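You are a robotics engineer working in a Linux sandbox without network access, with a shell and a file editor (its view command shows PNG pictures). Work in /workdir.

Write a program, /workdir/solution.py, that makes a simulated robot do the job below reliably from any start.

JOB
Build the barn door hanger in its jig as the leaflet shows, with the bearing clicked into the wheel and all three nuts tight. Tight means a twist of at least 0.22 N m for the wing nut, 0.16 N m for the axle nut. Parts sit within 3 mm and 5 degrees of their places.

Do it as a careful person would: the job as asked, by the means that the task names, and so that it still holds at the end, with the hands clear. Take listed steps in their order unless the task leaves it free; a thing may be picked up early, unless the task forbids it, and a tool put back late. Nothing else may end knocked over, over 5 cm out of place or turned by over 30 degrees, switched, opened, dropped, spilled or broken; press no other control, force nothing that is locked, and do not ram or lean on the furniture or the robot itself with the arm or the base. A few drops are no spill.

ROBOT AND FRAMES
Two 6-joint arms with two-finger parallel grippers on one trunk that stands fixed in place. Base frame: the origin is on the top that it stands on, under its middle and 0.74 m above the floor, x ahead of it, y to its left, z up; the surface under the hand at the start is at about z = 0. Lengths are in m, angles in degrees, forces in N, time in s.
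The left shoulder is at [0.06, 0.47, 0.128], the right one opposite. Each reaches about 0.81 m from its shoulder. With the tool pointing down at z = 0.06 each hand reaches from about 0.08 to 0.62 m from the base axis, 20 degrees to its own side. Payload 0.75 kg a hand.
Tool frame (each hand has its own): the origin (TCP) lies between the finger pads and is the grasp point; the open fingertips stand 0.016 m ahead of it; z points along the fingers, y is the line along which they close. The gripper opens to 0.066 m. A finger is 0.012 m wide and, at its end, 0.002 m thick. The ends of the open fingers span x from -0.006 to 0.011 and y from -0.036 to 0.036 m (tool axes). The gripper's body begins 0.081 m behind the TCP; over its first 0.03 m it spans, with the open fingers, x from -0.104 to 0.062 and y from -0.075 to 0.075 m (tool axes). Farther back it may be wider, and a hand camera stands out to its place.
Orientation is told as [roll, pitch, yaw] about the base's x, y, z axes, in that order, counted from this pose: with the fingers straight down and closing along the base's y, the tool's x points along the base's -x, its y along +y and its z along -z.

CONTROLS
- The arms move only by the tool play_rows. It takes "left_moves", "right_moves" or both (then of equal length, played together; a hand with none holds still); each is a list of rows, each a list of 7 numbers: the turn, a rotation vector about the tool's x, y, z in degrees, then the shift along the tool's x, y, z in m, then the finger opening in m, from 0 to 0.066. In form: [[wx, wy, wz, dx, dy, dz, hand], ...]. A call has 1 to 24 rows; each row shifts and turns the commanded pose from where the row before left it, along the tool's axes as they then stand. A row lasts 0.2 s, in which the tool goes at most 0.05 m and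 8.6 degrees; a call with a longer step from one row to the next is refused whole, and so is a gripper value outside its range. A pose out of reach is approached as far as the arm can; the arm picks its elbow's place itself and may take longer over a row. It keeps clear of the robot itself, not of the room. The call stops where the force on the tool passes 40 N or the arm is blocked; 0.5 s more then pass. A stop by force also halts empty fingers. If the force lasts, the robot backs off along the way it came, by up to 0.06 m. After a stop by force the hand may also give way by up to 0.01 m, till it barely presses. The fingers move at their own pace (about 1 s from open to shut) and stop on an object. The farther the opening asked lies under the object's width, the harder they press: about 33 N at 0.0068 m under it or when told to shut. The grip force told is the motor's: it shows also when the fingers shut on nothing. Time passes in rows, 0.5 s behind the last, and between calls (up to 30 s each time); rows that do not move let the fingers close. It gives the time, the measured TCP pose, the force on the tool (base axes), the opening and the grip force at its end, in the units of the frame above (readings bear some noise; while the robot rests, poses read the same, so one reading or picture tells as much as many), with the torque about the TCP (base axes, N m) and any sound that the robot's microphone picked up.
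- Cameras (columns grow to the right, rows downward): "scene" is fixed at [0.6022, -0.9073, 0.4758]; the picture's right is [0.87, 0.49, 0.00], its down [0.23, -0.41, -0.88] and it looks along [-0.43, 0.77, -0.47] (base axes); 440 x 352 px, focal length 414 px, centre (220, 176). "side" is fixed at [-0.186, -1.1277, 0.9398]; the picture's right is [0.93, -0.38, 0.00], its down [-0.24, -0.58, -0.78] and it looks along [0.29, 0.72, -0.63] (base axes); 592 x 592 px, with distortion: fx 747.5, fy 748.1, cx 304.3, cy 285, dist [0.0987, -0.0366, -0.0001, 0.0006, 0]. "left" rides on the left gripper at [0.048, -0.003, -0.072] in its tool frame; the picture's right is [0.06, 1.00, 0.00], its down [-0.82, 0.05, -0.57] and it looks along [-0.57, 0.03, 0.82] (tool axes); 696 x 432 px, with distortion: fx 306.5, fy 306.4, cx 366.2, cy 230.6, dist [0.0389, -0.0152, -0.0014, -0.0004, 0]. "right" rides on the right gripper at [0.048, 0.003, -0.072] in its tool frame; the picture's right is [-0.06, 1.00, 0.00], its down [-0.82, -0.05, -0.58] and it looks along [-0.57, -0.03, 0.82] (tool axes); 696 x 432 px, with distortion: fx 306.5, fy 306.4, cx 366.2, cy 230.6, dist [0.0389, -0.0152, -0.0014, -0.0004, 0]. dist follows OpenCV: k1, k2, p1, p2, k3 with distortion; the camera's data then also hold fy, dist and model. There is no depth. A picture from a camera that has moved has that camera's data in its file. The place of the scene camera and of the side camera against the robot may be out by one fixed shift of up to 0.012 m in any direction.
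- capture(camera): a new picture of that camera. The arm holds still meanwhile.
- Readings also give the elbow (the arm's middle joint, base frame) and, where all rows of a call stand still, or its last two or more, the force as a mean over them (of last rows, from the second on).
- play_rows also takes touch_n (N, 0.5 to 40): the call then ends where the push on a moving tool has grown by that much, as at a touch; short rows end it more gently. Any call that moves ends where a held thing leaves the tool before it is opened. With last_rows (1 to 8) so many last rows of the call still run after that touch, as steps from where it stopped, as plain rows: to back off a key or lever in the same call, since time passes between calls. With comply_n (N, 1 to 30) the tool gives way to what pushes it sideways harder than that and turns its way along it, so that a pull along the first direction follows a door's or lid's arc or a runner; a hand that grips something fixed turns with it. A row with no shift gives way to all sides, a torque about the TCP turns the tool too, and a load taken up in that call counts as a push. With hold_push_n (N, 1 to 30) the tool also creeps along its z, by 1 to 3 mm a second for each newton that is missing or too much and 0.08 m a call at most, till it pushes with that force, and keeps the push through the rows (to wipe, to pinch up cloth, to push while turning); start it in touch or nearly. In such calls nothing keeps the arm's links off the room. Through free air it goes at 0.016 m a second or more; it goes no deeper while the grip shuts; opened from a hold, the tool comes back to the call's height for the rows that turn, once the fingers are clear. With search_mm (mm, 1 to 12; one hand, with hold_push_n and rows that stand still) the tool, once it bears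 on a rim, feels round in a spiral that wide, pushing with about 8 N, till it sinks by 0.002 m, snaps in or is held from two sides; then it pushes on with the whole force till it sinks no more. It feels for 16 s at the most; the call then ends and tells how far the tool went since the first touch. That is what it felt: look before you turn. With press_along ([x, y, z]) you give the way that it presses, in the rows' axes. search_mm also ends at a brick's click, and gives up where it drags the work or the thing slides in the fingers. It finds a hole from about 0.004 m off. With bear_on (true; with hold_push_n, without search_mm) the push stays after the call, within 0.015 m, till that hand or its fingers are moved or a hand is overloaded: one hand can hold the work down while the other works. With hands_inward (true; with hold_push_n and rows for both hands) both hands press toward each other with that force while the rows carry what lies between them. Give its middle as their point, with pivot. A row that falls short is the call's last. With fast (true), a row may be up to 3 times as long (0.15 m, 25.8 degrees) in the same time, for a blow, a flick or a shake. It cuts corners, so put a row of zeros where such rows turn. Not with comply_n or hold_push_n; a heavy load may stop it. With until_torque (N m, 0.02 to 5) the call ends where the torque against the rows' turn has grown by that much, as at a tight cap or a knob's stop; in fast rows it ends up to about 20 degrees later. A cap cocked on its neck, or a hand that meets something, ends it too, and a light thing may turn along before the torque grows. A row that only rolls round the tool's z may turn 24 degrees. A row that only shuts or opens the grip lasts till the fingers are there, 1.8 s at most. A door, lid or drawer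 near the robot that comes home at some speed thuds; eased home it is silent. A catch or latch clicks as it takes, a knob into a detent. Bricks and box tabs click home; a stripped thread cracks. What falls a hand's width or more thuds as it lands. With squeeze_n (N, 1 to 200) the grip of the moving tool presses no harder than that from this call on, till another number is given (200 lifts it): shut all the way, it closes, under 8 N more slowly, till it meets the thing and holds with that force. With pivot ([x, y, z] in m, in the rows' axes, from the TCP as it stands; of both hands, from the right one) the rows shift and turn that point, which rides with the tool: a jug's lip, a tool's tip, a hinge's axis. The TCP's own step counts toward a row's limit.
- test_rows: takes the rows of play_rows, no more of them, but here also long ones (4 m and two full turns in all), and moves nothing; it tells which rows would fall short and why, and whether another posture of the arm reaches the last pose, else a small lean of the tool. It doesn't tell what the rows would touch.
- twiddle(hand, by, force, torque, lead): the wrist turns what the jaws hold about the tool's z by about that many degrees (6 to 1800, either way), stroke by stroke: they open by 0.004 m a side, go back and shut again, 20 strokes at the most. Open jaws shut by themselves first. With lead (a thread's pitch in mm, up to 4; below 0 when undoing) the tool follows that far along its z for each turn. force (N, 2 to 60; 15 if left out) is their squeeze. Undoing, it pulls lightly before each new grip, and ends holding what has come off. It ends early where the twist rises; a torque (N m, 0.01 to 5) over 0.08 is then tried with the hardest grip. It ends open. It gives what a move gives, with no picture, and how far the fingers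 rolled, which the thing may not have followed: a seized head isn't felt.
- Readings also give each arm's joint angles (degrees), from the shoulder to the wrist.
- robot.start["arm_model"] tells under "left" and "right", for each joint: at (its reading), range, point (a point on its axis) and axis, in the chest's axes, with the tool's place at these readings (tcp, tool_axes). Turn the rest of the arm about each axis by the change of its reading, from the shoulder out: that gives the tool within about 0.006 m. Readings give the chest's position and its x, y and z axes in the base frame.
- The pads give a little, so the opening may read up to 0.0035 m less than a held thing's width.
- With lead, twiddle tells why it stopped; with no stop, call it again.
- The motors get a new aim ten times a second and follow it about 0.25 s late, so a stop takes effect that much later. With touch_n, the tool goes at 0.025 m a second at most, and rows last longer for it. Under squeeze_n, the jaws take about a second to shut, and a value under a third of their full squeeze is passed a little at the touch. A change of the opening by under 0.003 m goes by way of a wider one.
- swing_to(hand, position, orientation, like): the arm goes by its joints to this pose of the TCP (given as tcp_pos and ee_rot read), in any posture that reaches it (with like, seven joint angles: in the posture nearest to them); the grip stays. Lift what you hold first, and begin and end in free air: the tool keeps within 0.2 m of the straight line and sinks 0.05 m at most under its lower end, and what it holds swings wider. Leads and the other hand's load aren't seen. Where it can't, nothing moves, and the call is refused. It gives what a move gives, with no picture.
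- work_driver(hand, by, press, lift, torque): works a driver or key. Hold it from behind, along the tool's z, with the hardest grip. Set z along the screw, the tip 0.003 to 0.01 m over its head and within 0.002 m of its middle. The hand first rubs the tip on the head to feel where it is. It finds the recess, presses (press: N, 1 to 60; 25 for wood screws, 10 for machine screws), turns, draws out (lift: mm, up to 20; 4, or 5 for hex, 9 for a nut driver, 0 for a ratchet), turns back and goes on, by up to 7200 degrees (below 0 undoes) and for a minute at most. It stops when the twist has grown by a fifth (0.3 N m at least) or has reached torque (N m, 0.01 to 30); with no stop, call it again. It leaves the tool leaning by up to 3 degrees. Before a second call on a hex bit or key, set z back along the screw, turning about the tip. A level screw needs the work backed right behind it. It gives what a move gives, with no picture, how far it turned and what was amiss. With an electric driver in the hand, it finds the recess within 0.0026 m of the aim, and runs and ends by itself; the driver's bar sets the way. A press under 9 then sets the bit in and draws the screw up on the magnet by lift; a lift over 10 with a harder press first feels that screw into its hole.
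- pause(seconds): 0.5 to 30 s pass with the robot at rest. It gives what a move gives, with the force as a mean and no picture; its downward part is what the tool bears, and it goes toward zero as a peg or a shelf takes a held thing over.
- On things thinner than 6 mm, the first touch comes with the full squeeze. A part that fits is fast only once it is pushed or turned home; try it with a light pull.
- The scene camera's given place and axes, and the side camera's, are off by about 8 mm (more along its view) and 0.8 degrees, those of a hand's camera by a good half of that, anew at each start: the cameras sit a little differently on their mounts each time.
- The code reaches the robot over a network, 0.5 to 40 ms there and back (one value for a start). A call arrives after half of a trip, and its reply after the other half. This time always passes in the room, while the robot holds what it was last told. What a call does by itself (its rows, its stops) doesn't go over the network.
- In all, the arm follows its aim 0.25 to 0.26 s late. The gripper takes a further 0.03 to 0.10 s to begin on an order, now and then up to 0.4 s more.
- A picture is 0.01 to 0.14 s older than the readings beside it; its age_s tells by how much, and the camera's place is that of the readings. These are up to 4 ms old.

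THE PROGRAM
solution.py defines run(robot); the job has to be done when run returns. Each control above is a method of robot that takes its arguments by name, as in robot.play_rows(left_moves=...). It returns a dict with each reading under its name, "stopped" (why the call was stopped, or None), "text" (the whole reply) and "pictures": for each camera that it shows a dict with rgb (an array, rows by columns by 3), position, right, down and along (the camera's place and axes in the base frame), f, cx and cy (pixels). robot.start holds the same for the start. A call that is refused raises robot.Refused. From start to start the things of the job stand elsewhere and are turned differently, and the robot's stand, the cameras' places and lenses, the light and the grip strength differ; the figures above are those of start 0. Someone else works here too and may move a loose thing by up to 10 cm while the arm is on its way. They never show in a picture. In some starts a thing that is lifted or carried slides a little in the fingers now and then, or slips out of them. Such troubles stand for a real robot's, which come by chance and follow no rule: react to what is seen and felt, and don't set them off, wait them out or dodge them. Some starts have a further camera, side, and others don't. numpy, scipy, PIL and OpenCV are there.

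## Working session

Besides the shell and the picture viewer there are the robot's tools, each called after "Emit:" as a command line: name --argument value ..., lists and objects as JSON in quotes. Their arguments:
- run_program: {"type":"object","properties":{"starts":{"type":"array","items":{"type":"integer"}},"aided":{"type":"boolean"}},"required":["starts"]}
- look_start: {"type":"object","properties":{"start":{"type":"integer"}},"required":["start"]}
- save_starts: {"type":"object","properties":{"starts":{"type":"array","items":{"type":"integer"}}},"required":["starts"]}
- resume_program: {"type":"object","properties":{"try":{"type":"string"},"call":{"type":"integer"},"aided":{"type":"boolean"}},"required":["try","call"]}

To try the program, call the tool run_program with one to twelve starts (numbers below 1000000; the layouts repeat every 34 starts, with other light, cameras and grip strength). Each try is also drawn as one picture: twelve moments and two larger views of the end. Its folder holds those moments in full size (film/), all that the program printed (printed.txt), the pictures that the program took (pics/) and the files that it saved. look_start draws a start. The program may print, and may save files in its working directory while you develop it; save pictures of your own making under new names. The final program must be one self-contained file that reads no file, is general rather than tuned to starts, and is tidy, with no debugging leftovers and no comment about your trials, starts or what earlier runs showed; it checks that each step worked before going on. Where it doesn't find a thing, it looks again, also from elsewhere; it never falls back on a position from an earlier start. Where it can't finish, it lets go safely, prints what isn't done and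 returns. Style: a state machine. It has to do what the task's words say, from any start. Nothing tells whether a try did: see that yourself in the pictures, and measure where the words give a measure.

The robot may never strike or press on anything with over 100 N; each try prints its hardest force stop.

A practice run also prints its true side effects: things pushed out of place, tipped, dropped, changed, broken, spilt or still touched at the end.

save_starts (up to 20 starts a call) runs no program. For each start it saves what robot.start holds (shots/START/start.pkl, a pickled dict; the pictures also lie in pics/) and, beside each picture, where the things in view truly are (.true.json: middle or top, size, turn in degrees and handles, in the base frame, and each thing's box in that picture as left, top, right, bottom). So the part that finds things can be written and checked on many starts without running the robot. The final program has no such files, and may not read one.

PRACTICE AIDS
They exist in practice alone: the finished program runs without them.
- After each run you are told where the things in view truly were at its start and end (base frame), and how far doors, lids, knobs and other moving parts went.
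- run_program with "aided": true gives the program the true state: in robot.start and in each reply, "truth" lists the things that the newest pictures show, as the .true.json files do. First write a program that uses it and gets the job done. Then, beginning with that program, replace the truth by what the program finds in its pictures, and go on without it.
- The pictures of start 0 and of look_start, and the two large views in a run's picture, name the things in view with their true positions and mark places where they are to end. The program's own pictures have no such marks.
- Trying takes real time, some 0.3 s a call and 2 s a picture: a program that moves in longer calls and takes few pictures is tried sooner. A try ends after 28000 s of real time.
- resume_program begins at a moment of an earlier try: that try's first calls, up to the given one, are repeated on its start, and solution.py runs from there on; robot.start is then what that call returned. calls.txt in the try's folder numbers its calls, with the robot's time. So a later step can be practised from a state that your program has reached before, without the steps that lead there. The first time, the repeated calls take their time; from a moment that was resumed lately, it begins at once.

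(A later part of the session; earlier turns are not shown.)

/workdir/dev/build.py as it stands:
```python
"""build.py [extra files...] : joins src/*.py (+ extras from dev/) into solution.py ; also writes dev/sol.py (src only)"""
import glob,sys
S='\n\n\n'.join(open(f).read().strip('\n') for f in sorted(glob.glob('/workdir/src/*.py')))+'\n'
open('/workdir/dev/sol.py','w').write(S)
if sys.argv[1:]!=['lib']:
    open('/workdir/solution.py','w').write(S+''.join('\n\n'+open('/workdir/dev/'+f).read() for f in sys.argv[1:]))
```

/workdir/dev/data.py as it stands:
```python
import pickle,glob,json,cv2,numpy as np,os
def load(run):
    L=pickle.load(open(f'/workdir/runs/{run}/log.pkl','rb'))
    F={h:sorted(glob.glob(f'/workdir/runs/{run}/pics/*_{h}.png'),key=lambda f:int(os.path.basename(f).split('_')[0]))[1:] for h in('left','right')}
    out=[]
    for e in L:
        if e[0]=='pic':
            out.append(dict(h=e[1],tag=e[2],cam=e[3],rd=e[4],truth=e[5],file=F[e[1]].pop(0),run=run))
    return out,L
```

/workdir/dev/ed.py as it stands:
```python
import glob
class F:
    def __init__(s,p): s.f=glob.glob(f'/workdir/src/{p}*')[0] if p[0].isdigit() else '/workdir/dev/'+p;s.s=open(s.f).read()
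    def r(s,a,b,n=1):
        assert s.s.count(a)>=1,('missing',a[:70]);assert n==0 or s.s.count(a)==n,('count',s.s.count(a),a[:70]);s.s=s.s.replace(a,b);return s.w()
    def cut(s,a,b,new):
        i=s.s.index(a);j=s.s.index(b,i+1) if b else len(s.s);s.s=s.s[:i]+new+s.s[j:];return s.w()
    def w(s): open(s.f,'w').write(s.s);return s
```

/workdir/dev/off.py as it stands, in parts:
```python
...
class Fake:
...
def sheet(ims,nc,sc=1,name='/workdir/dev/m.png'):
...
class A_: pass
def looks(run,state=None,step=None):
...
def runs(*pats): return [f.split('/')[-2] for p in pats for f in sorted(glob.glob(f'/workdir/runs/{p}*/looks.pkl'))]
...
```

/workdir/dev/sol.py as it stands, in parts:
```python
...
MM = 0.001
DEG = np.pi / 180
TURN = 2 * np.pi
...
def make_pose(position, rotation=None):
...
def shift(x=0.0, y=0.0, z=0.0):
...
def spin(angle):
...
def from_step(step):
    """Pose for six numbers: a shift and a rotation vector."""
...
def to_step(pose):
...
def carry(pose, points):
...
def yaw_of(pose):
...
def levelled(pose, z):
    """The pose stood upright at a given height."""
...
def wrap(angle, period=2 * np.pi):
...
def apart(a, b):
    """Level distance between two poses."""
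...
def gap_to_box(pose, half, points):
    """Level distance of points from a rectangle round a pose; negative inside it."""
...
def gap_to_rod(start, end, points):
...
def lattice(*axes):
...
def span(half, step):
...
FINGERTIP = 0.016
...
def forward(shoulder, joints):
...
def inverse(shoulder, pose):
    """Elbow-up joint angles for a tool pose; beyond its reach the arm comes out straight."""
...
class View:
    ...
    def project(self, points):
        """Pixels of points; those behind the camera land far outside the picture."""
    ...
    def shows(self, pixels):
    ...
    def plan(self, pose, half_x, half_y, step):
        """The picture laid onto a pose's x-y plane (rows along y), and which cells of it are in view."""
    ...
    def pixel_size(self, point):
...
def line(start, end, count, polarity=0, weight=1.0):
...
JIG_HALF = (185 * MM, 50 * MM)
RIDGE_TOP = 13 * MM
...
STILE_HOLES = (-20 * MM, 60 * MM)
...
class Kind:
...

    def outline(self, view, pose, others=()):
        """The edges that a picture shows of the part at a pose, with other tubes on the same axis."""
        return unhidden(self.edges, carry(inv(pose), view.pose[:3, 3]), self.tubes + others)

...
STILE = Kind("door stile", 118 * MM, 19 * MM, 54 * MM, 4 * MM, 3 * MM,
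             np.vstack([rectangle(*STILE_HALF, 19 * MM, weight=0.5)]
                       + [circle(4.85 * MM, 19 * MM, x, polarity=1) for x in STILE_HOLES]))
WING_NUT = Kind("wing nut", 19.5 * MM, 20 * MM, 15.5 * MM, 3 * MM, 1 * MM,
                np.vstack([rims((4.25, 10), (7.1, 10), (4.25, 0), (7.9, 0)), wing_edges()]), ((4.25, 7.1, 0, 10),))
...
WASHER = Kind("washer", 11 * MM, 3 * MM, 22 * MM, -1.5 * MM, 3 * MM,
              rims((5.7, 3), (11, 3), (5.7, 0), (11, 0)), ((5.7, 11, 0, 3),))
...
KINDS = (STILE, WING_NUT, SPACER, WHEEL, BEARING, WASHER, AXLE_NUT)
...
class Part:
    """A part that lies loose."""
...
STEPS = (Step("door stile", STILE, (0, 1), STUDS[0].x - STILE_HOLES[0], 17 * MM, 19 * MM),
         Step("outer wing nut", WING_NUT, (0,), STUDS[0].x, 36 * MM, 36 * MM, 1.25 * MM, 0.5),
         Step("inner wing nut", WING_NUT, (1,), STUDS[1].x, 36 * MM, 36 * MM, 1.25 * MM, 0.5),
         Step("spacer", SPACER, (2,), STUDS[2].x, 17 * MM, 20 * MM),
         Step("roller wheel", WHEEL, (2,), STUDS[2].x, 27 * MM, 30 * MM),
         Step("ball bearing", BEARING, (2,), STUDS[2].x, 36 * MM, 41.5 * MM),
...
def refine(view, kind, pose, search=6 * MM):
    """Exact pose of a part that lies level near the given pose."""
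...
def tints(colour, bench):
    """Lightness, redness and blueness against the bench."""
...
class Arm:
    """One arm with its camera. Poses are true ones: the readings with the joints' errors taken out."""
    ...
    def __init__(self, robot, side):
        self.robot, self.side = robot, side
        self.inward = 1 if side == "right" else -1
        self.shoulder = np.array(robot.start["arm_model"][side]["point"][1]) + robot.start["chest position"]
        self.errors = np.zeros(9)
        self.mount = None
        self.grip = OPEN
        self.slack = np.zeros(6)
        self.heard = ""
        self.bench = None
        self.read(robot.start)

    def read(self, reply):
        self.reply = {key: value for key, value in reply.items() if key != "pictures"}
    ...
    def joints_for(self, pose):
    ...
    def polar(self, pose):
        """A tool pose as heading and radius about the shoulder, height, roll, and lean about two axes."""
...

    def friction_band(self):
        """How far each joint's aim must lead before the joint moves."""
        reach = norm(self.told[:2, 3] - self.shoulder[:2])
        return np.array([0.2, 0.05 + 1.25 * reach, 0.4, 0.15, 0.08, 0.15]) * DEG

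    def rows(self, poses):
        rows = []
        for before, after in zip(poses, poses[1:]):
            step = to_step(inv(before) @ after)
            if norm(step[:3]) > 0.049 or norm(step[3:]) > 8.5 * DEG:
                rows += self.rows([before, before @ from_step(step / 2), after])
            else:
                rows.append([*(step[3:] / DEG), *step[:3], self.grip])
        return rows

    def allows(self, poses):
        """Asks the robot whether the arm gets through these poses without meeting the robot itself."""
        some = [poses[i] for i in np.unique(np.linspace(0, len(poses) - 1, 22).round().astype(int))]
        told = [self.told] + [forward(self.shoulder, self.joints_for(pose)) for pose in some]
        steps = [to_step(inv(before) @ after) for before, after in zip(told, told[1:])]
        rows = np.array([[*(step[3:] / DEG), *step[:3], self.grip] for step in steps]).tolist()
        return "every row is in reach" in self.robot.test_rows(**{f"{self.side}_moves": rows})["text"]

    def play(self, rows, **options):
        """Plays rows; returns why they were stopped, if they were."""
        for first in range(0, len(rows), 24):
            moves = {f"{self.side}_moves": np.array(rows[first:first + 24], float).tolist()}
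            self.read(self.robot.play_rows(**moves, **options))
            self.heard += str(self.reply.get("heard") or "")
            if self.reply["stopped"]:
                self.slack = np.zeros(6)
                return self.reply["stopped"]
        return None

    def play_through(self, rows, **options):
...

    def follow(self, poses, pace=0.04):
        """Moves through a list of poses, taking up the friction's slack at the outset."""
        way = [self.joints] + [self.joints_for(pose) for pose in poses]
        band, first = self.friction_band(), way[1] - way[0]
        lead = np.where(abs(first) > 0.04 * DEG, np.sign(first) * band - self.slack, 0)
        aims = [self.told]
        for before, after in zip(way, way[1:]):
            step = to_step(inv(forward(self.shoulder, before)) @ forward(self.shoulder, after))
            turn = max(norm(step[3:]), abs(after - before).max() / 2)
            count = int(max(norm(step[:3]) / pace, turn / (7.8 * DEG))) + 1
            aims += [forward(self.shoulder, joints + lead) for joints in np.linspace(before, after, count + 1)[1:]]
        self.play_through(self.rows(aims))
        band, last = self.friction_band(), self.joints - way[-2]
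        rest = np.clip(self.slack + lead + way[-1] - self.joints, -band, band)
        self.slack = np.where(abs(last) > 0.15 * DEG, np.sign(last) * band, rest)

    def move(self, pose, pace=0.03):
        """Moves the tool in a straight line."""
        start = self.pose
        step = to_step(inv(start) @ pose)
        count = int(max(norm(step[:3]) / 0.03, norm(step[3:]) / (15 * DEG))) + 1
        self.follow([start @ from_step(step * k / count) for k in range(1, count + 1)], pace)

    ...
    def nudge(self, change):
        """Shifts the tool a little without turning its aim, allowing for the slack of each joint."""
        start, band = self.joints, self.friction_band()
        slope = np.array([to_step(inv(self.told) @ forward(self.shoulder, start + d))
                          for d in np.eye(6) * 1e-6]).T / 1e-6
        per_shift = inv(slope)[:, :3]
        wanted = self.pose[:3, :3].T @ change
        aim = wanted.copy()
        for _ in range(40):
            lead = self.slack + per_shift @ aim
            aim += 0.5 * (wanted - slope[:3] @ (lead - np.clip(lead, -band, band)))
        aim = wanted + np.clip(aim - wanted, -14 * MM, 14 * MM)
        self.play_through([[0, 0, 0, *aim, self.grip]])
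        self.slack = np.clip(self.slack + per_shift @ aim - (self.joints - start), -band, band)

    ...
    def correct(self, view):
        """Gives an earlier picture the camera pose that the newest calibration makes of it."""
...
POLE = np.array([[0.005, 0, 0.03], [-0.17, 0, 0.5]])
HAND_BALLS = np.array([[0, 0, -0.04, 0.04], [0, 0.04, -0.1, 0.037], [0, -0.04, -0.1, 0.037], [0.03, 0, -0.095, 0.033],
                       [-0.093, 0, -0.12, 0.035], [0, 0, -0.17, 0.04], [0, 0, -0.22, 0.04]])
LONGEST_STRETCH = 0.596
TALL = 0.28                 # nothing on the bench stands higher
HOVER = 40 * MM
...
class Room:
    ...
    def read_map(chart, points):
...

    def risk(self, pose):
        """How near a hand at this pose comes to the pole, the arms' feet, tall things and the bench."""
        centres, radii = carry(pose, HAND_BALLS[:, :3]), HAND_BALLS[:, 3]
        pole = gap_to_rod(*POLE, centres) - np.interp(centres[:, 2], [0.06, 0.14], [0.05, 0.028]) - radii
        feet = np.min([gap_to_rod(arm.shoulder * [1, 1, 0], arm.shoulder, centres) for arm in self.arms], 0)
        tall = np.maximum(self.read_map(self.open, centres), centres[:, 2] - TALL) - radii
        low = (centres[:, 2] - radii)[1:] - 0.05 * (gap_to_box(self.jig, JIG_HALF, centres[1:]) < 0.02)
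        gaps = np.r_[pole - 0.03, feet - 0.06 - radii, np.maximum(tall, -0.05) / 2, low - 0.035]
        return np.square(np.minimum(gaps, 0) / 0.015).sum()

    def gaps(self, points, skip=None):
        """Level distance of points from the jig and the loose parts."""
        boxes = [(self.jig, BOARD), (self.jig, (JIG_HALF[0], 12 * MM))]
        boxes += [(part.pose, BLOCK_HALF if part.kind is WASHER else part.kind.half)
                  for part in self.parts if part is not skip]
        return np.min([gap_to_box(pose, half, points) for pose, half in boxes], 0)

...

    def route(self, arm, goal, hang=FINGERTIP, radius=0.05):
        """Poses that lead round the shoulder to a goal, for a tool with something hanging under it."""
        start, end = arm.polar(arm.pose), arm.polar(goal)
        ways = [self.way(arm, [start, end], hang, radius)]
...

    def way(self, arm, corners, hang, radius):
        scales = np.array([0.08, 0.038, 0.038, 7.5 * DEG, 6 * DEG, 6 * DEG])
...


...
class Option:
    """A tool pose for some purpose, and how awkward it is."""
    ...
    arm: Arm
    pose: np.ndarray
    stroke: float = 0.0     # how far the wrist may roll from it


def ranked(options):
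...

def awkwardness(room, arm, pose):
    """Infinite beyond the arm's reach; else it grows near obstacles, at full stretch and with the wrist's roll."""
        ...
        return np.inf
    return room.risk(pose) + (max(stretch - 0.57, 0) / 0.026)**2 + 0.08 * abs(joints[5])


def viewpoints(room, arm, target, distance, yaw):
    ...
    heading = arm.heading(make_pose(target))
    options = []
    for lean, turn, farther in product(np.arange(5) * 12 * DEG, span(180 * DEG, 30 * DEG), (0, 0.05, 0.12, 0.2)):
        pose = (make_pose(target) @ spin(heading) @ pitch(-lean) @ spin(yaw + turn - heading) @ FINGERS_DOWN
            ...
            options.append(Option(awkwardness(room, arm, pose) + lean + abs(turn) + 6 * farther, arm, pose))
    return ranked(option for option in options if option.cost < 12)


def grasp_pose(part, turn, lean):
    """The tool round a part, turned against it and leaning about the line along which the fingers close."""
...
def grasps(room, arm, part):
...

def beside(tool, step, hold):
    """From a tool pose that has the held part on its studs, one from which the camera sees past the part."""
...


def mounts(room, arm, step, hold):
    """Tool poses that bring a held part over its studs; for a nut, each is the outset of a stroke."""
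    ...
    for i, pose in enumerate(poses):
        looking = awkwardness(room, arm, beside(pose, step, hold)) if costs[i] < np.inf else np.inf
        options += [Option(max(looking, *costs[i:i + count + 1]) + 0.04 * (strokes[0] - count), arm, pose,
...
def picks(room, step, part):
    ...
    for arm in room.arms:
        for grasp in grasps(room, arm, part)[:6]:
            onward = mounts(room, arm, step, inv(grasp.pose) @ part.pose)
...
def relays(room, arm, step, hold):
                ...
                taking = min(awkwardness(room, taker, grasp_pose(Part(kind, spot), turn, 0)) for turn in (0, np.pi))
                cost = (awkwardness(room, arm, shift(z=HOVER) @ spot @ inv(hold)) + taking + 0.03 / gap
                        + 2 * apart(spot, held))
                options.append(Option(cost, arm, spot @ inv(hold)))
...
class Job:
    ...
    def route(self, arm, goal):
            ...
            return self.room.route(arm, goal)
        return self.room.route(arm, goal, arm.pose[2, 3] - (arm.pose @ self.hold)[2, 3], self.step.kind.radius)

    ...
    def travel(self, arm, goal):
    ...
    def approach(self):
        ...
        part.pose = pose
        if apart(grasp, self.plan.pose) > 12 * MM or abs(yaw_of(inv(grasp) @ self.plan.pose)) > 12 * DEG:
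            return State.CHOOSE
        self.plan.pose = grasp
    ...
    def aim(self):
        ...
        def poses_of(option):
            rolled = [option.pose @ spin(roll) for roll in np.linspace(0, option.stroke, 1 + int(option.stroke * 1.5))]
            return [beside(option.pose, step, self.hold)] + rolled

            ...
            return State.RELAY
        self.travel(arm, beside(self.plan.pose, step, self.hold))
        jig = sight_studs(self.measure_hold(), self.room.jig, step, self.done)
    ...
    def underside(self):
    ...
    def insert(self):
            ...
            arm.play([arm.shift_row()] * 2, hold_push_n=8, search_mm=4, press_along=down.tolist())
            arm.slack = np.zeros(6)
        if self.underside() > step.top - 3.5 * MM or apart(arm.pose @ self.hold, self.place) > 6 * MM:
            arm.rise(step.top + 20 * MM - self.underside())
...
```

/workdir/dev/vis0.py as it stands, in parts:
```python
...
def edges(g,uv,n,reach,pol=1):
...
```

View /workdir/dev/m.png

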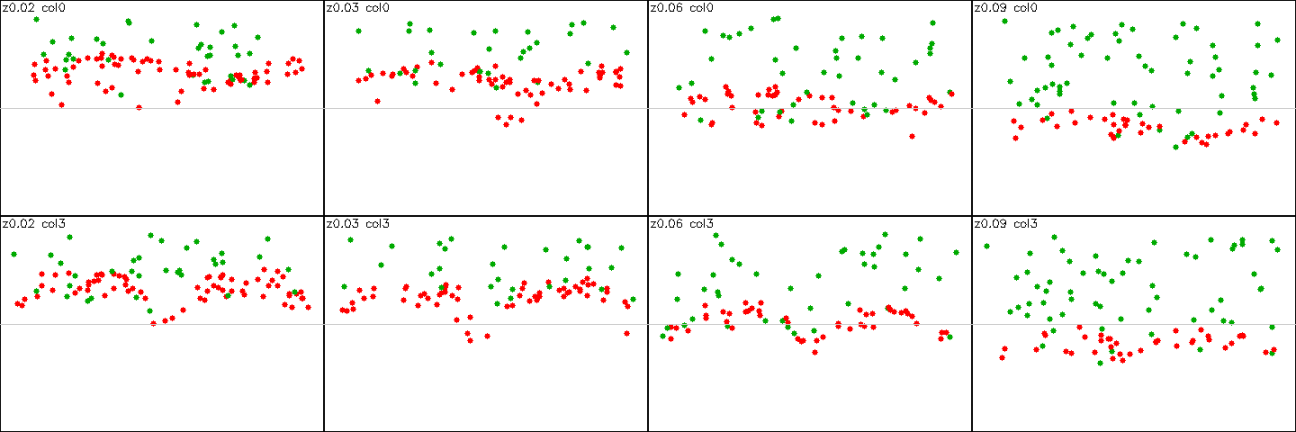

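```bash
cd /workdir/dev && cat > t8.py <<'EOF'
from off import *
from scipy.optimize import minimize
import re
D=pickle.load(open('/workdir/runs/023_start8/self.pkl','rb'));a=Arm(Fake(8),'right')
D=[(P,t) for P,t in D if 'joint' not in t[:90]]
ok=np.array(['every row' in t for _,t in D]);T=np.array([P for P,_ in D]);S=a.shoulder*[1,1,0]
def gap(p,mode):
    x,y,z,z1,R,Rc=p[:6]
    L=np.array([[x,y,z],[x,-y,z]]);pts=np.einsum('nij,kj->nki',T[:,:3,:3],L)+T[:,None,:3,3]-S
    r=norm(pts[...,:2],axis=-1)
    if mode: r=r+p[6]*np.cos(8*np.arctan2(pts[...,1],pts[...,0]))
    return (np.hypot(np.maximum(r-Rc,0),np.maximum(pts[...,2]-z1,0))-R).min(1)
rng=np.random.default_rng(0)
for mode in(0,1):
  out=[]
  for k in range(8):
    f=lambda p:np.log1p(np.log1p(np.exp(np.clip(-(2*ok-1)*gap(p/1e3,mode)/.001,-50,50)))).sum()
    r=minimize(f,np.array([0,25,-30,20,80,70,0])+rng.normal(0,10,7)*[1,1,1,1,1,1,.1],method='Nelder-Mead',options=dict(maxiter=3000));out.append((r.fun,((gap(r.x/1e3,mode)>0)!=ok).sum(),r.x))
  for o in sorted(out,key=lambda o:o[0])[:3]: print(mode,o)
EOF
python3 t8.py
```

```text
0 (np.float64(106.45067910588844), np.int64(61), array([   0.53,   19.21,  -38.37, -283.88,  900.53, -687.47,  -10.78]))
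0 (np.float64(106.45067910588845), np.int64(61), array([   0.53,   19.21,  -38.37, -283.88,  900.53, -687.47,   -5.4 ]))
0 (np.float64(106.45067910588847), np.int64(61), array([   0.53,   19.21,  -38.37, -283.88,  900.53, -687.47,    9.59]))
1 (np.float64(106.06516045746523), np.int64(58), array([    0.6 ,    18.07,   -39.53,  -501.41,  1419.14, -1157.13,    -0.77]))
1 (np.float64(106.06516045746527), np.int64(58), array([    0.6 ,    18.07,   -39.53,  -501.41,  1419.14, -1157.13,    -0.77]))
1 (np.float64(106.06516045746545), np.int64(58), array([    0.6 ,    18.07,   -39.53,  -501.41,  1419.14, -1157.13,    -0.77]))
```

```bash
cd /workdir/dev && cat > e3.py <<'EOF'
from ed import F
a=F('50')
a.r('''        self.read(robot.start)
''','''        self.read(robot.start)
        self.aim = self.told
''')
a.cut('    def friction_band(self):','    def rows(self','''    def friction_band(self, joints):
        """How far each joint's aim must lead before the joint moves."""
        reach = norm(forward(self.shoulder, joints)[:2, 3] - self.shoulder[:2])
        return np.array([0.2, 0.05 + 1.25 * reach, 0.4, 0.15, 0.08, 0.15]) * DEG

''')
a.r('told = [self.told] + [forward(self.shoulder, self.joints_for(pose)) for pose in some]','aims = [self.aim] + [forward(self.shoulder, self.joints_for(pose)) for pose in some]').r('zip(told, told[1:])','zip(aims, aims[1:])')
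a.cut('''            moves = {f"{self.side}_moves"''','''        return None
''','''            some = np.array(rows[first:first + 24], float)
            self.read(self.robot.play_rows(**{f"{self.side}_moves": some.tolist()}, **options))
            self.heard += str(self.reply.get("heard") or "")
            for row in some:
                self.aim = self.aim @ from_step([*row[3:6], *row[:3] * DEG])
            if self.reply["stopped"] or "hold_push_n" in options:
                self.aim, self.slack = self.told, np.zeros(6)
                return self.reply["stopped"]
''')
a.cut('    def follow(self','    def move(self','''    def follow(self, poses, pace=0.04):
        """Moves through poses, each joint's aim leading by its friction. Short moves keep any further lead."""
        way = [self.joints] + [self.joints_for(pose) for pose in poses]
        further = wrap(inverse(self.shoulder, self.aim) - self.joints - self.slack) * (len(poses) < 5)
        aims, lead = [self.aim], self.slack
        for before, after in zip(way, way[1:]):
            lead = np.where(abs(after - before) > 0.04 * DEG, np.sign(after - before) * self.friction_band(after), lead)
            step = to_step(inv(forward(self.shoulder, before)) @ forward(self.shoulder, after))
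            turn = max(norm(step[3:]), abs(after - before).max() / 2)
            count = int(max(norm(step[:3]) / pace, turn / (7.8 * DEG))) + 1
            aims += [forward(self.shoulder, joints + lead + further)
                     for joints in np.linspace(before, after, count + 1)[1:]]
        self.play_through(self.rows(aims))
        band, last = self.friction_band(self.joints), self.joints - way[-2]
        rest = np.clip(lead + way[-1] - self.joints, -band, band)
        self.slack = np.where(abs(last) > 0.15 * DEG, np.sign(last) * band, rest)

''')
a.r('start, band = self.joints, self.friction_band()','start, band = self.joints, self.friction_band(self.joints)')
r=F('60')
r.r('LONGEST_STRETCH = 0.596','NO_LOAD = np.zeros((0, 4))\nKNUCKLES = np.array([[0, 0.019, -0.038], [0, -0.019, -0.038]])\nLONGEST_STRETCH = 0.596')
r.cut('    def risk(self','    def gaps(self','''    def risk(self, pose, load=NO_LOAD):
        """How near a hand at this pose and its load come to the pole, the arms' feet, tall things and the bench."""
        balls = np.vstack([HAND_BALLS, load])
        centres, radii, knuckles = carry(pose, balls[:, :3]), balls[:, 3], carry(pose, KNUCKLES)
        pole = gap_to_rod(*POLE, centres) - np.interp(centres[:, 2], [0.06, 0.14], [0.05, 0.028]) - radii
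        tall = np.maximum(self.read_map(self.open, centres), centres[:, 2] - TALL) - radii
        low = centres[:, 2] - radii - 0.05 * (gap_to_box(self.jig, JIG_HALF, centres) < 0.02)
        gaps = [pole - 0.03, np.maximum(tall, -0.05) / 2, low[1:len(HAND_BALLS)] - 0.035]
        for arm in self.arms:
            gaps.append(gap_to_rod(arm.shoulder * [1, 1, 0], arm.shoulder, centres) - 0.06 - radii)
            gaps.append(2.5 * (norm((knuckles - arm.shoulder)[:, :2], axis=1) + 0.41 * knuckles[:, 2] - 0.171))
        return np.square(np.minimum(np.concatenate(gaps), 0) / 0.015).sum()

''')
r.cut('    def route(self','    def way(self','''    def route(self, arm, goal, load=NO_LOAD, hang=FINGERTIP, radius=0.05):
        """The safest poses that lead round the shoulder to a goal, for a tool with something hanging under it."""
        start, end = arm.polar(arm.pose), arm.polar(goal)
        ways = [self.way(arm, [start, end], hang, radius)]
        for swerve, via in ((0, 0.36), (0, 0.27), (0.25, 0.6), (-0.25, 0.6), (0.45, 0.6), (-0.45, 0.6)):
            corners = [np.r_[corner[0] + swerve, np.clip(corner[1], 0.22, via), corner[2:]] for corner in (start, end)]
            ways.append(self.way(arm, [start, *corners, end], hang, radius))
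        return min(ways, key=lambda way: max(self.risk(pose, load) for pose in way) + 0.01 * len(way)) + [goal]

''')
r.r('''    stroke: float = 0.0     # how far the wrist may roll from it
''','''    stroke: float = 0.0         # how far the wrist may roll from it
    outlook: np.ndarray = None  # a pose beside it from which to look
''')
r.r('def awkwardness(room, arm, pose):','def awkwardness(room, arm, pose, load=NO_LOAD):').r('return room.risk(pose) + (max','return room.risk(pose, load) + (max')
r.cut('def beside(tool','def mounts(','''def outlook(room, arm, tool, kind, hold):
    """From a tool pose that has the held part on its studs, one from which the camera sees past the part."""
    asides = [(-kind.width / 2 - 7 * MM, 0, 0), (-kind.width / 2 - 2 * MM, 0, 0.5)]
    if kind is STILE:
        along = carry(hold, [STILE_HOLES[0], 0, 0])[0] - 20 * MM
        asides = [(along, -60 * MM, 0), (along, 60 * MM, 0.1), (0, -60 * MM, 0.5), (0, 60 * MM, 0.6)]
    options = []
    for x, y, cost in asides:
        pose = shift(*tool[:2, :2] @ [x, y], 20 * MM) @ tool
        options.append(Option(cost + awkwardness(room, arm, pose, kind.balls(hold)), arm, pose))
    return ranked(options)[0]


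''')
r.cut('''        looking = awkwardness(room, arm, beside''','''    return ranked(option for option in options if option.cost < 12)


def picks''','''        if costs[i] < np.inf:
            look = outlook(room, arm, pose, step.kind, hold)
            options += [Option(max(look.cost, *costs[i:i + count + 1]) + 0.04 * (strokes[0] - count), arm, pose,
                               count * 10 * DEG, look.pose) for count in strokes if i + count < len(poses)]
''')
r.cut('''    options = []
    for turn, lean in product(turns''','''def outlook''','''
    def option(turn, lean):
        pose = grasp_pose(part, turn, lean)
        cost = max(awkwardness(room, arm, pose), awkwardness(room, arm, pose @ shift(z=-HOVER)))
        crowding = np.clip(5 * MM - room.gaps(carry(pose, fingers), part), 0, 15 * MM).sum() / (8 * MM)
        askew = 3 * abs(wrap(turn, np.pi)) if kind is WASHER else 0
        return Option(cost + crowding + askew + 5 * abs(lean), arm, pose)

    return ranked(best for lean in span(40 * DEG, 10 * DEG)
                  for best in ranked(option(turn, lean) for turn in turns)[:2] if best.cost < np.inf)


''')
r.r('grasps(room, arm, part)[:6]','grasps(room, arm, part)[:10]')
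r.r('cost = (awkwardness(room, arm, shift(z=HOVER) @ spot @ inv(hold)) + taking + 0.03 / gap\n                        + 2 * apart(spot, held))','cost = (awkwardness(room, arm, shift(z=HOVER) @ spot @ inv(hold), kind.balls(hold)) + taking\n                        + 0.03 / gap + 2 * apart(spot, held))')
t=F('30')
t.r('''    def outline(self, view, pose, others=()):''','''    def balls(self, pose):
        """Centres and radii of balls that enclose the part."""
        length, width = self.half
        centres = lattice(span(length - width, width), [0], [self.height / 2])
        return np.c_[carry(pose, centres), np.full(len(centres), 1.3 * width)]

    def outline(self, view, pose, others=()):''')
j=F('70')
j.r('''        return self.room.route(arm, goal, arm.pose[2, 3] - (arm.pose @ self.hold)[2, 3], self.step.kind.radius)''','''        kind = self.step.kind
        return self.room.route(arm, goal, kind.balls(self.hold), arm.pose[2, 3] - self.underside(), kind.radius)''')
j.r('[beside(option.pose, step, self.hold)] + rolled','[option.outlook] + rolled').r('self.travel(arm, beside(self.plan.pose, step, self.hold))','self.travel(arm, self.plan.outlook)')
j.r('''            arm.slack = np.zeros(6)
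''','')
j.r('''        if apart(grasp, self.plan.pose) > 12 * MM or abs(yaw_of(inv(grasp) @ self.plan.pose)) > 12 * DEG:
''','''        if (apart(grasp, self.plan.pose) > 12 * MM or abs(yaw_of(inv(grasp) @ self.plan.pose)) > 12 * DEG
                or not arm.allows([grasp])):
''')
EOF
python3 e3.py; cat fake.py
```

```text
"""kinematic fake robot: checks the planner on all layouts (no pictures)"""
from off import *
import sol
from lay import truth
def room_for(n):
    A=list(arms_for(n).values());R=Room(A);T=truth(n if n!=13 else 47)
    P=lambda t:shift(*t['centre'][:2],t['foot_top_z'][0])@spin(t['yaw']*DEG)
    S=[t for t in T if t['name']=='hanger strap'] or [t for t in truth(29) if t['name']=='hanger strap']
    R.jig=levelled(P(S[0]),0);K={k.name:k for k in KINDS}
    R.parts=[Part(K[t['name']],P(t)) for t in T if t['name'] in K]
    for p in R.parts:
        if p.kind is WASHER: p.pose=make_pose(p.pose[:3,3])@spin(yaw_of(R.jig)+np.pi/2)
    x,y=np.meshgrid(span(MAP_HALF,MAP_STEP),span(MAP_HALF,MAP_STEP));C=np.stack([x,y,0*x],-1)
    L=[t for t in T if t['name']=='leaflet']
    R.open=R.bare=np.float32(gap_to_box(P(L[0]),np.array(L[0]['size'][:2])/2,C) if L else 1+0*x)
    return R
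if __name__=='__main__':
  for n in map(int,sys.argv[1:]) if sys.argv[1:] else range(34):
    R=room_for(n);out=[];t0=time.time()
    for step in STEPS:
        C=[(o,p) for p in R.parts if p.kind is step.kind for o in picks(R,step,p)[:1]]
        if not C: out.append('NONE');continue
        o,p=min(C,key=lambda c:c[0].cost);R.parts.remove(p);hold=inv(o.pose)@p.pose;M=mounts(R,o.arm,step,hold)
        s=f"{o.arm.side[0]}{o.cost:.1f}"+(f"/{lean_of(hold)/DEG:.0f}d" if lean_of(hold)>.01 else '')
        if not M or M[0].cost>RELAY_COST:
            o.arm.joints=o.arm.joints_for(o.pose);r=relays(R,o.arm,step,hold);s+=f">R{r[0].cost:.1f}{np.round((r[0].pose@hold)[:2,3],2)}" if r else '>NORELAY'
        elif step.kind is AXLE_NUT: s+=f" s{M[0].stroke/DEG:.0f}"
        out.append(s)
    print(n,' '.join(out),'%.0fs'%(time.time()-t0),flush=True)
```

```bash
cd /workdir/dev && cat > e3.py <<'EOF'
from ed import F
r=F('60')
r.cut('''    if kind in (STILE, WING_NUT):
        turns = [0, np.pi]''','''    reach = approach''','''    turns = np.arange(0, TURN, np.pi if kind in (STILE, WING_NUT) else 15 * DEG)
''')
r.r('''        crowding = np.clip(5''','''        if cost == np.inf:
            return Option(cost, arm, pose)
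        crowding = np.clip(5''')
r.r('if kind is WASHER else 0','if part.pose[2, 3] == RIDGE_TOP else 0')
EOF
python3 e3.py; time python3 fake.py
```

```text
0 l0.2 l0.2 l0.5 r0.0 r0.0 r0.0 r0.0 r0.3 s300 2s
1 l0.2 l0.3 l0.3 r0.0 r0.0 r1.8/20d r0.0 r0.2 s300 2s
2 l1.2/10d l0.2 r0.3 r0.0 r0.0 r0.0 r0.0 r0.2 s300 2s
3 l0.2 l0.2 l0.5 r0.0 r0.0 r0.0 r0.0 r0.2 s300 2s
4 l0.2 l0.2 l0.4 r0.0 r0.0 r0.1 r0.0 r0.5 s300 2s
5 l0.1 l0.2 l0.2 r3.6/30d r0.2 r0.0 r0.0 r0.4 s300 2s
6 l0.2 l0.2 l0.5 r0.0 r0.0 r0.0 r0.0 r0.2 s300 2s
7 r1.2/10d r0.2 r0.3 r0.0 r0.1 r0.1 r0.0 r0.3 s300 2s
8 l0.9/10d l0.2 l4.1>R1.1[0.12 0.06] r3.2/30d r0.0 r0.0 r0.0 r0.2 s300 4s
9 l0.0 l0.2 l0.4 NONE r0.0 r0.1 r0.0 r0.3 s300 1s
10 l0.2 l0.2 l0.3 r0.2 r0.0 r0.0 r1.6/10d r0.2 s300 2s
11 r1.9/20d l0.2 l2.2 r0.0 r0.0 r0.0 r0.0 r0.2 s300 2s
12 l0.2 l0.2 l0.4 r0.0 r0.0 r0.0 r0.0 r0.2 s300 2s
13 r0.1 r0.2 l4.9/10d>R0.8[ 0.39 -0.03] l0.0 r0.2 l7.6 l0.0 l0.7 s180 4s
14 l0.9/10d l0.2 l0.4 r0.0 r0.1 r0.0 r0.0 r0.2 s300 2s
15 l0.2 l0.2 r1.0 r0.0 r0.0 r0.0 r0.0 r0.2 s300 2s
16 l0.2 l0.2 r0.2 r0.4 r0.0 r0.0 r0.0 r0.3 s300 2s
17 l4.1>R1.0[0.21 0.06] r0.3 l4.2>R0.8[0.12 0.06] r0.0 r0.0 r0.0 r0.0 r0.3 s300 4s
18 l0.2 l0.2 r6.1 r0.0 r0.0 r0.0 r0.0 r0.2 s300 2s
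19 r0.3 r0.2 r8.5/30d>R0.6[-0.15 -0.09] r0.0 r0.0 r0.1 r0.0 r0.2 s300 6s
20 l0.3 l0.2 l0.5 r0.1 r0.0 r0.0 r0.0 r0.2 s300 2s
21 l0.2 l0.2 l0.5 r0.1 r0.0 r0.1 r0.0 r0.2 s300 2s
22 r0.2 r0.3 l4.1>R0.6[0.12 0.06] r0.1 r0.0 r0.0 r0.0 r0.3 s300 3s
23 l0.1 l0.2 l0.4 r0.1 r0.0 r0.0 r0.9/10d r0.2 s300 2s
24 l0.2 l0.2 r0.2 r0.2 r0.7 r0.0 r0.9/10d r0.2 s300 2s
25 l0.1 l0.2 l0.5 r0.0 r1.5/10d r0.0 r0.0 r0.2 s300 2s
26 r0.2 r0.2 r0.2 l0.0 l0.1 l0.0 l0.0 l0.7 s180 2s
27 l0.1 l0.2 l0.4 r0.0 r0.0 r0.0 r0.0 r0.2 s300 2s
28 l0.1 l0.2 l0.2 r0.0 r0.0 r0.0 r2.0/20d r0.2 s300 2s
29 r0.2 r0.2 r0.7 l0.0 l0.0 l0.0 l0.0 l0.7 s180 2s
30 l0.2 l0.2 l0.2 r0.0 r0.0 r0.1 r0.0 r0.2 s300 2s
31 l0.1 l0.2 l2.0 r0.0 r0.0 r0.0 r0.0 r0.2 s300 2s
32 l2.0/20d l0.2 l0.2 r0.0 r0.0 r0.0 r0.0 r0.6 s300 2s
33 l0.1 l0.2 l0.2 r0.1 r0.0 r0.0 r0.0 r0.2 s300 2s
real	1m16.914s
user	1m16.251s
sys	0m0.960s
```

```bash
cd /workdir/dev && cat >> off.py <<'EOF'
import sol as _sol
class _U(pickle.Unpickler):
    def find_class(s,m,n):
        if n=='kind_named': return lambda nm:[k for k in KINDS if k.name==nm][0]
        if n=='step_no': return lambda i:STEPS[i]
        return getattr(_sol,n) if not m.startswith(('numpy','collections','builtins','copyreg')) and hasattr(_sol,n) else A_ if n=='Spy' else super().find_class(m,n)
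def ck(run,n): return _U(open(f'/workdir/runs/{run}/ck/{n}.pkl','rb')).load()
def states(run): return [(int(l.split()[0]),l.split()[3]) for l in open(f'/workdir/runs/{run}/log.txt') if '# STATE' in l]
def true_parts(job,T):
    tp=lambda t:shift(*t['centre'][:2],t['foot_top_z'][0])@spin(t['yaw']*DEG)
    G=job.room.jig@inv(levelled(tp(T['hanger strap'][0]),0))
    return [Part(k,levelled(G@tp(t),RIDGE_TOP if k is WASHER else 0)) for k in KINDS for t in T.get(k.name,[])]
def survey_of(run):
    job,T,_=ck(run,[n for n,s in states(run) if s=='CHOOSE'][0]);A={a.side:a for a in job.arms};V=[]
    for l,v in looks(run,'survey calibrate'):
        if l['n']<120: v.arm=A[l['side']];v.arm.correct(v);v.state=l['state'];V.append(v)
    return job,T,V
EOF
cat > t9.py <<'EOF'
from off import *
ims=[]
for run in runs('022'):
    job,T,V=survey_of(run);V=[v for v in V if v.state=='survey']
    row=[]
    for p in true_parts(job,T):
        if p.kind is STILE: continue
        top=make_pose(p.pose[:3,3]+[0,0,p.kind.edges[0,2]]);C=[]
        for v in V:
            c,s=v.plan(top,.04,.04,.001)
            if s[25:55,25:55].all(): C.append((v.pixel_size(top[:3,3]),c,s))
        C.sort(key=lambda c:c[0])
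        for k in range(2):
            im=np.zeros((81,81,3),np.uint8)
            if k<len(C): im=np.uint8(C[k][1][...,::-1]).copy();cv2.putText(im,'%.1f/%d'%(C[k][0]*1e3,len(C)),(1,9),0,.3,(255,0,0))
            row.append(im)
    ims+=(row+[row[0]*0]*14)[:14]
sheet(ims,14,1.2)
EOF
python3 t9.py
```

```text
(no output)
```

View /workdir/dev/m.png

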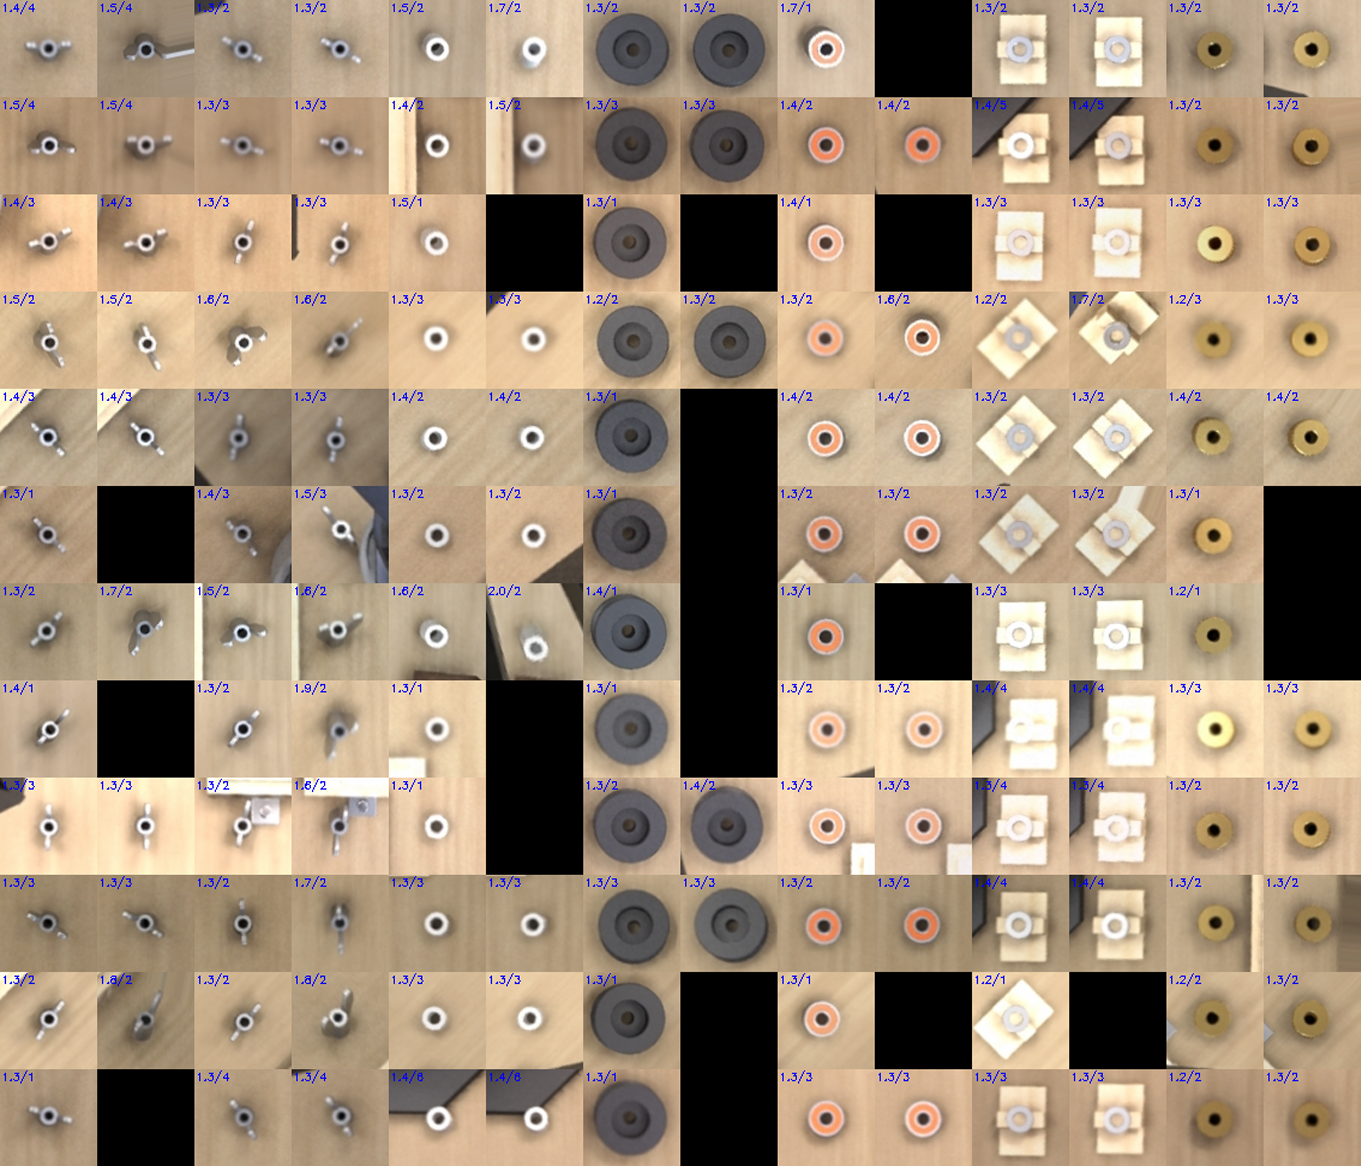

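```bash
cd /workdir/dev && cat > t9.py <<'EOF'
from off import *
import os
C=[]
def add(run,v,p,src):
    top=make_pose(p.pose[:3,3]+[0,0,p.kind.edges[0,2]])@spin(yaw_of(p.pose))
    c,s=v.plan(top,.05,.05,.001)
    if s[38:62,38:62].all(): C.append((run,p.kind.name,src,np.uint8(c),s,v.arm.bench,v.pixel_size(top[:3,3])))
for run in runs('021','022'):
    job,T,V=survey_of(run)
    for p in true_parts(job,T):
        for v in V:
            if v.shows(v.project(p.pose[None,:3,3]))[0] and v.pixel_size(p.pose[:3,3])<.0019:
                f=refine(v,p.kind,p.pose,3*MM) if p.kind is not STILE else p
                add(run,v,Part(p.kind,f.pose),'far')
    for l,v in looks(run,'approach'):
        k=STEPS[l['step']].kind;f=refine(v,k,l['part'],16*MM)
        if f.support>.33: add(run,v,Part(k,f.pose),'near')
pickle.dump(C,open('crops.pkl','wb'));print(Counter((c[1],c[2]) for c in C))
EOF
python3 t9.py; cat > t10.py <<'EOF'
from off import *
C=pickle.load(open('crops.pkl','rb'));r=np.round(np.hypot(*np.meshgrid(np.arange(-50,51),np.arange(-50,51)))).astype(int)
ims=[]
for ch,(lo,hi) in enumerate(((-2,1),(-.35,.55),(-.6,.55))):
  for k in KINDS:
    im=np.full((300,200,3),255,np.uint8);Y=lambda y:np.int32(300-(y-lo)/(hi-lo)*300)
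    for g in np.arange(-2,1.01,.5 if ch==0 else .1): cv2.line(im,(0,int(Y(g))),(200,int(Y(g))),(0,0,0) if abs(g)<1e-6 else (215,215,215))
    for x in(50,100,150,199): cv2.line(im,(x,0),(x,300),(215,215,215) if x<199 else (0,0,0))
    for run,n,src,c,s,b,ps in C:
        if n!=k.name: continue
        t=np.array(tints(np.float32(c),b));bare=s&(abs(t[0])<.6)&(abs(t[1])<.06)&(abs(t[2])<.09)&(r>20)
        t=t[ch]-(np.median(t[ch][bare]) if bare.sum()>200 else 0)
        y=np.array([t[(r==i)&s].mean() if ((r==i)&s).any() else 0 for i in range(40)]);o=im.copy()
        cv2.polylines(o,[np.c_[np.arange(40)*5,Y(y)]],False,(0,0,220) if src=='near' else (200,0,0),1,cv2.LINE_AA);im=cv2.addWeighted(o,.45,im,.55,0)
    cv2.putText(im,k.name,(2,12),0,.45,(0,0,0));ims.append(im)
sheet(ims,7)
EOF
python3 t10.py
```

```text
Counter({('wing nut', 'far'): 131, ('spacer', 'far'): 73, ('axle nut', 'far'): 67, ('washer', 'far'): 63, ('ball bearing', 'far'): 61, ('roller wheel', 'far'): 54, ('door stile', 'far'): 47, ('wing nut', 'near'): 30, ('door stile', 'near'): 27, ('spacer', 'near'): 11, ('roller wheel', 'near'): 11, ('ball bearing', 'near'): 11, ('washer', 'near'): 10, ('axle nut', 'near'): 10})
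```

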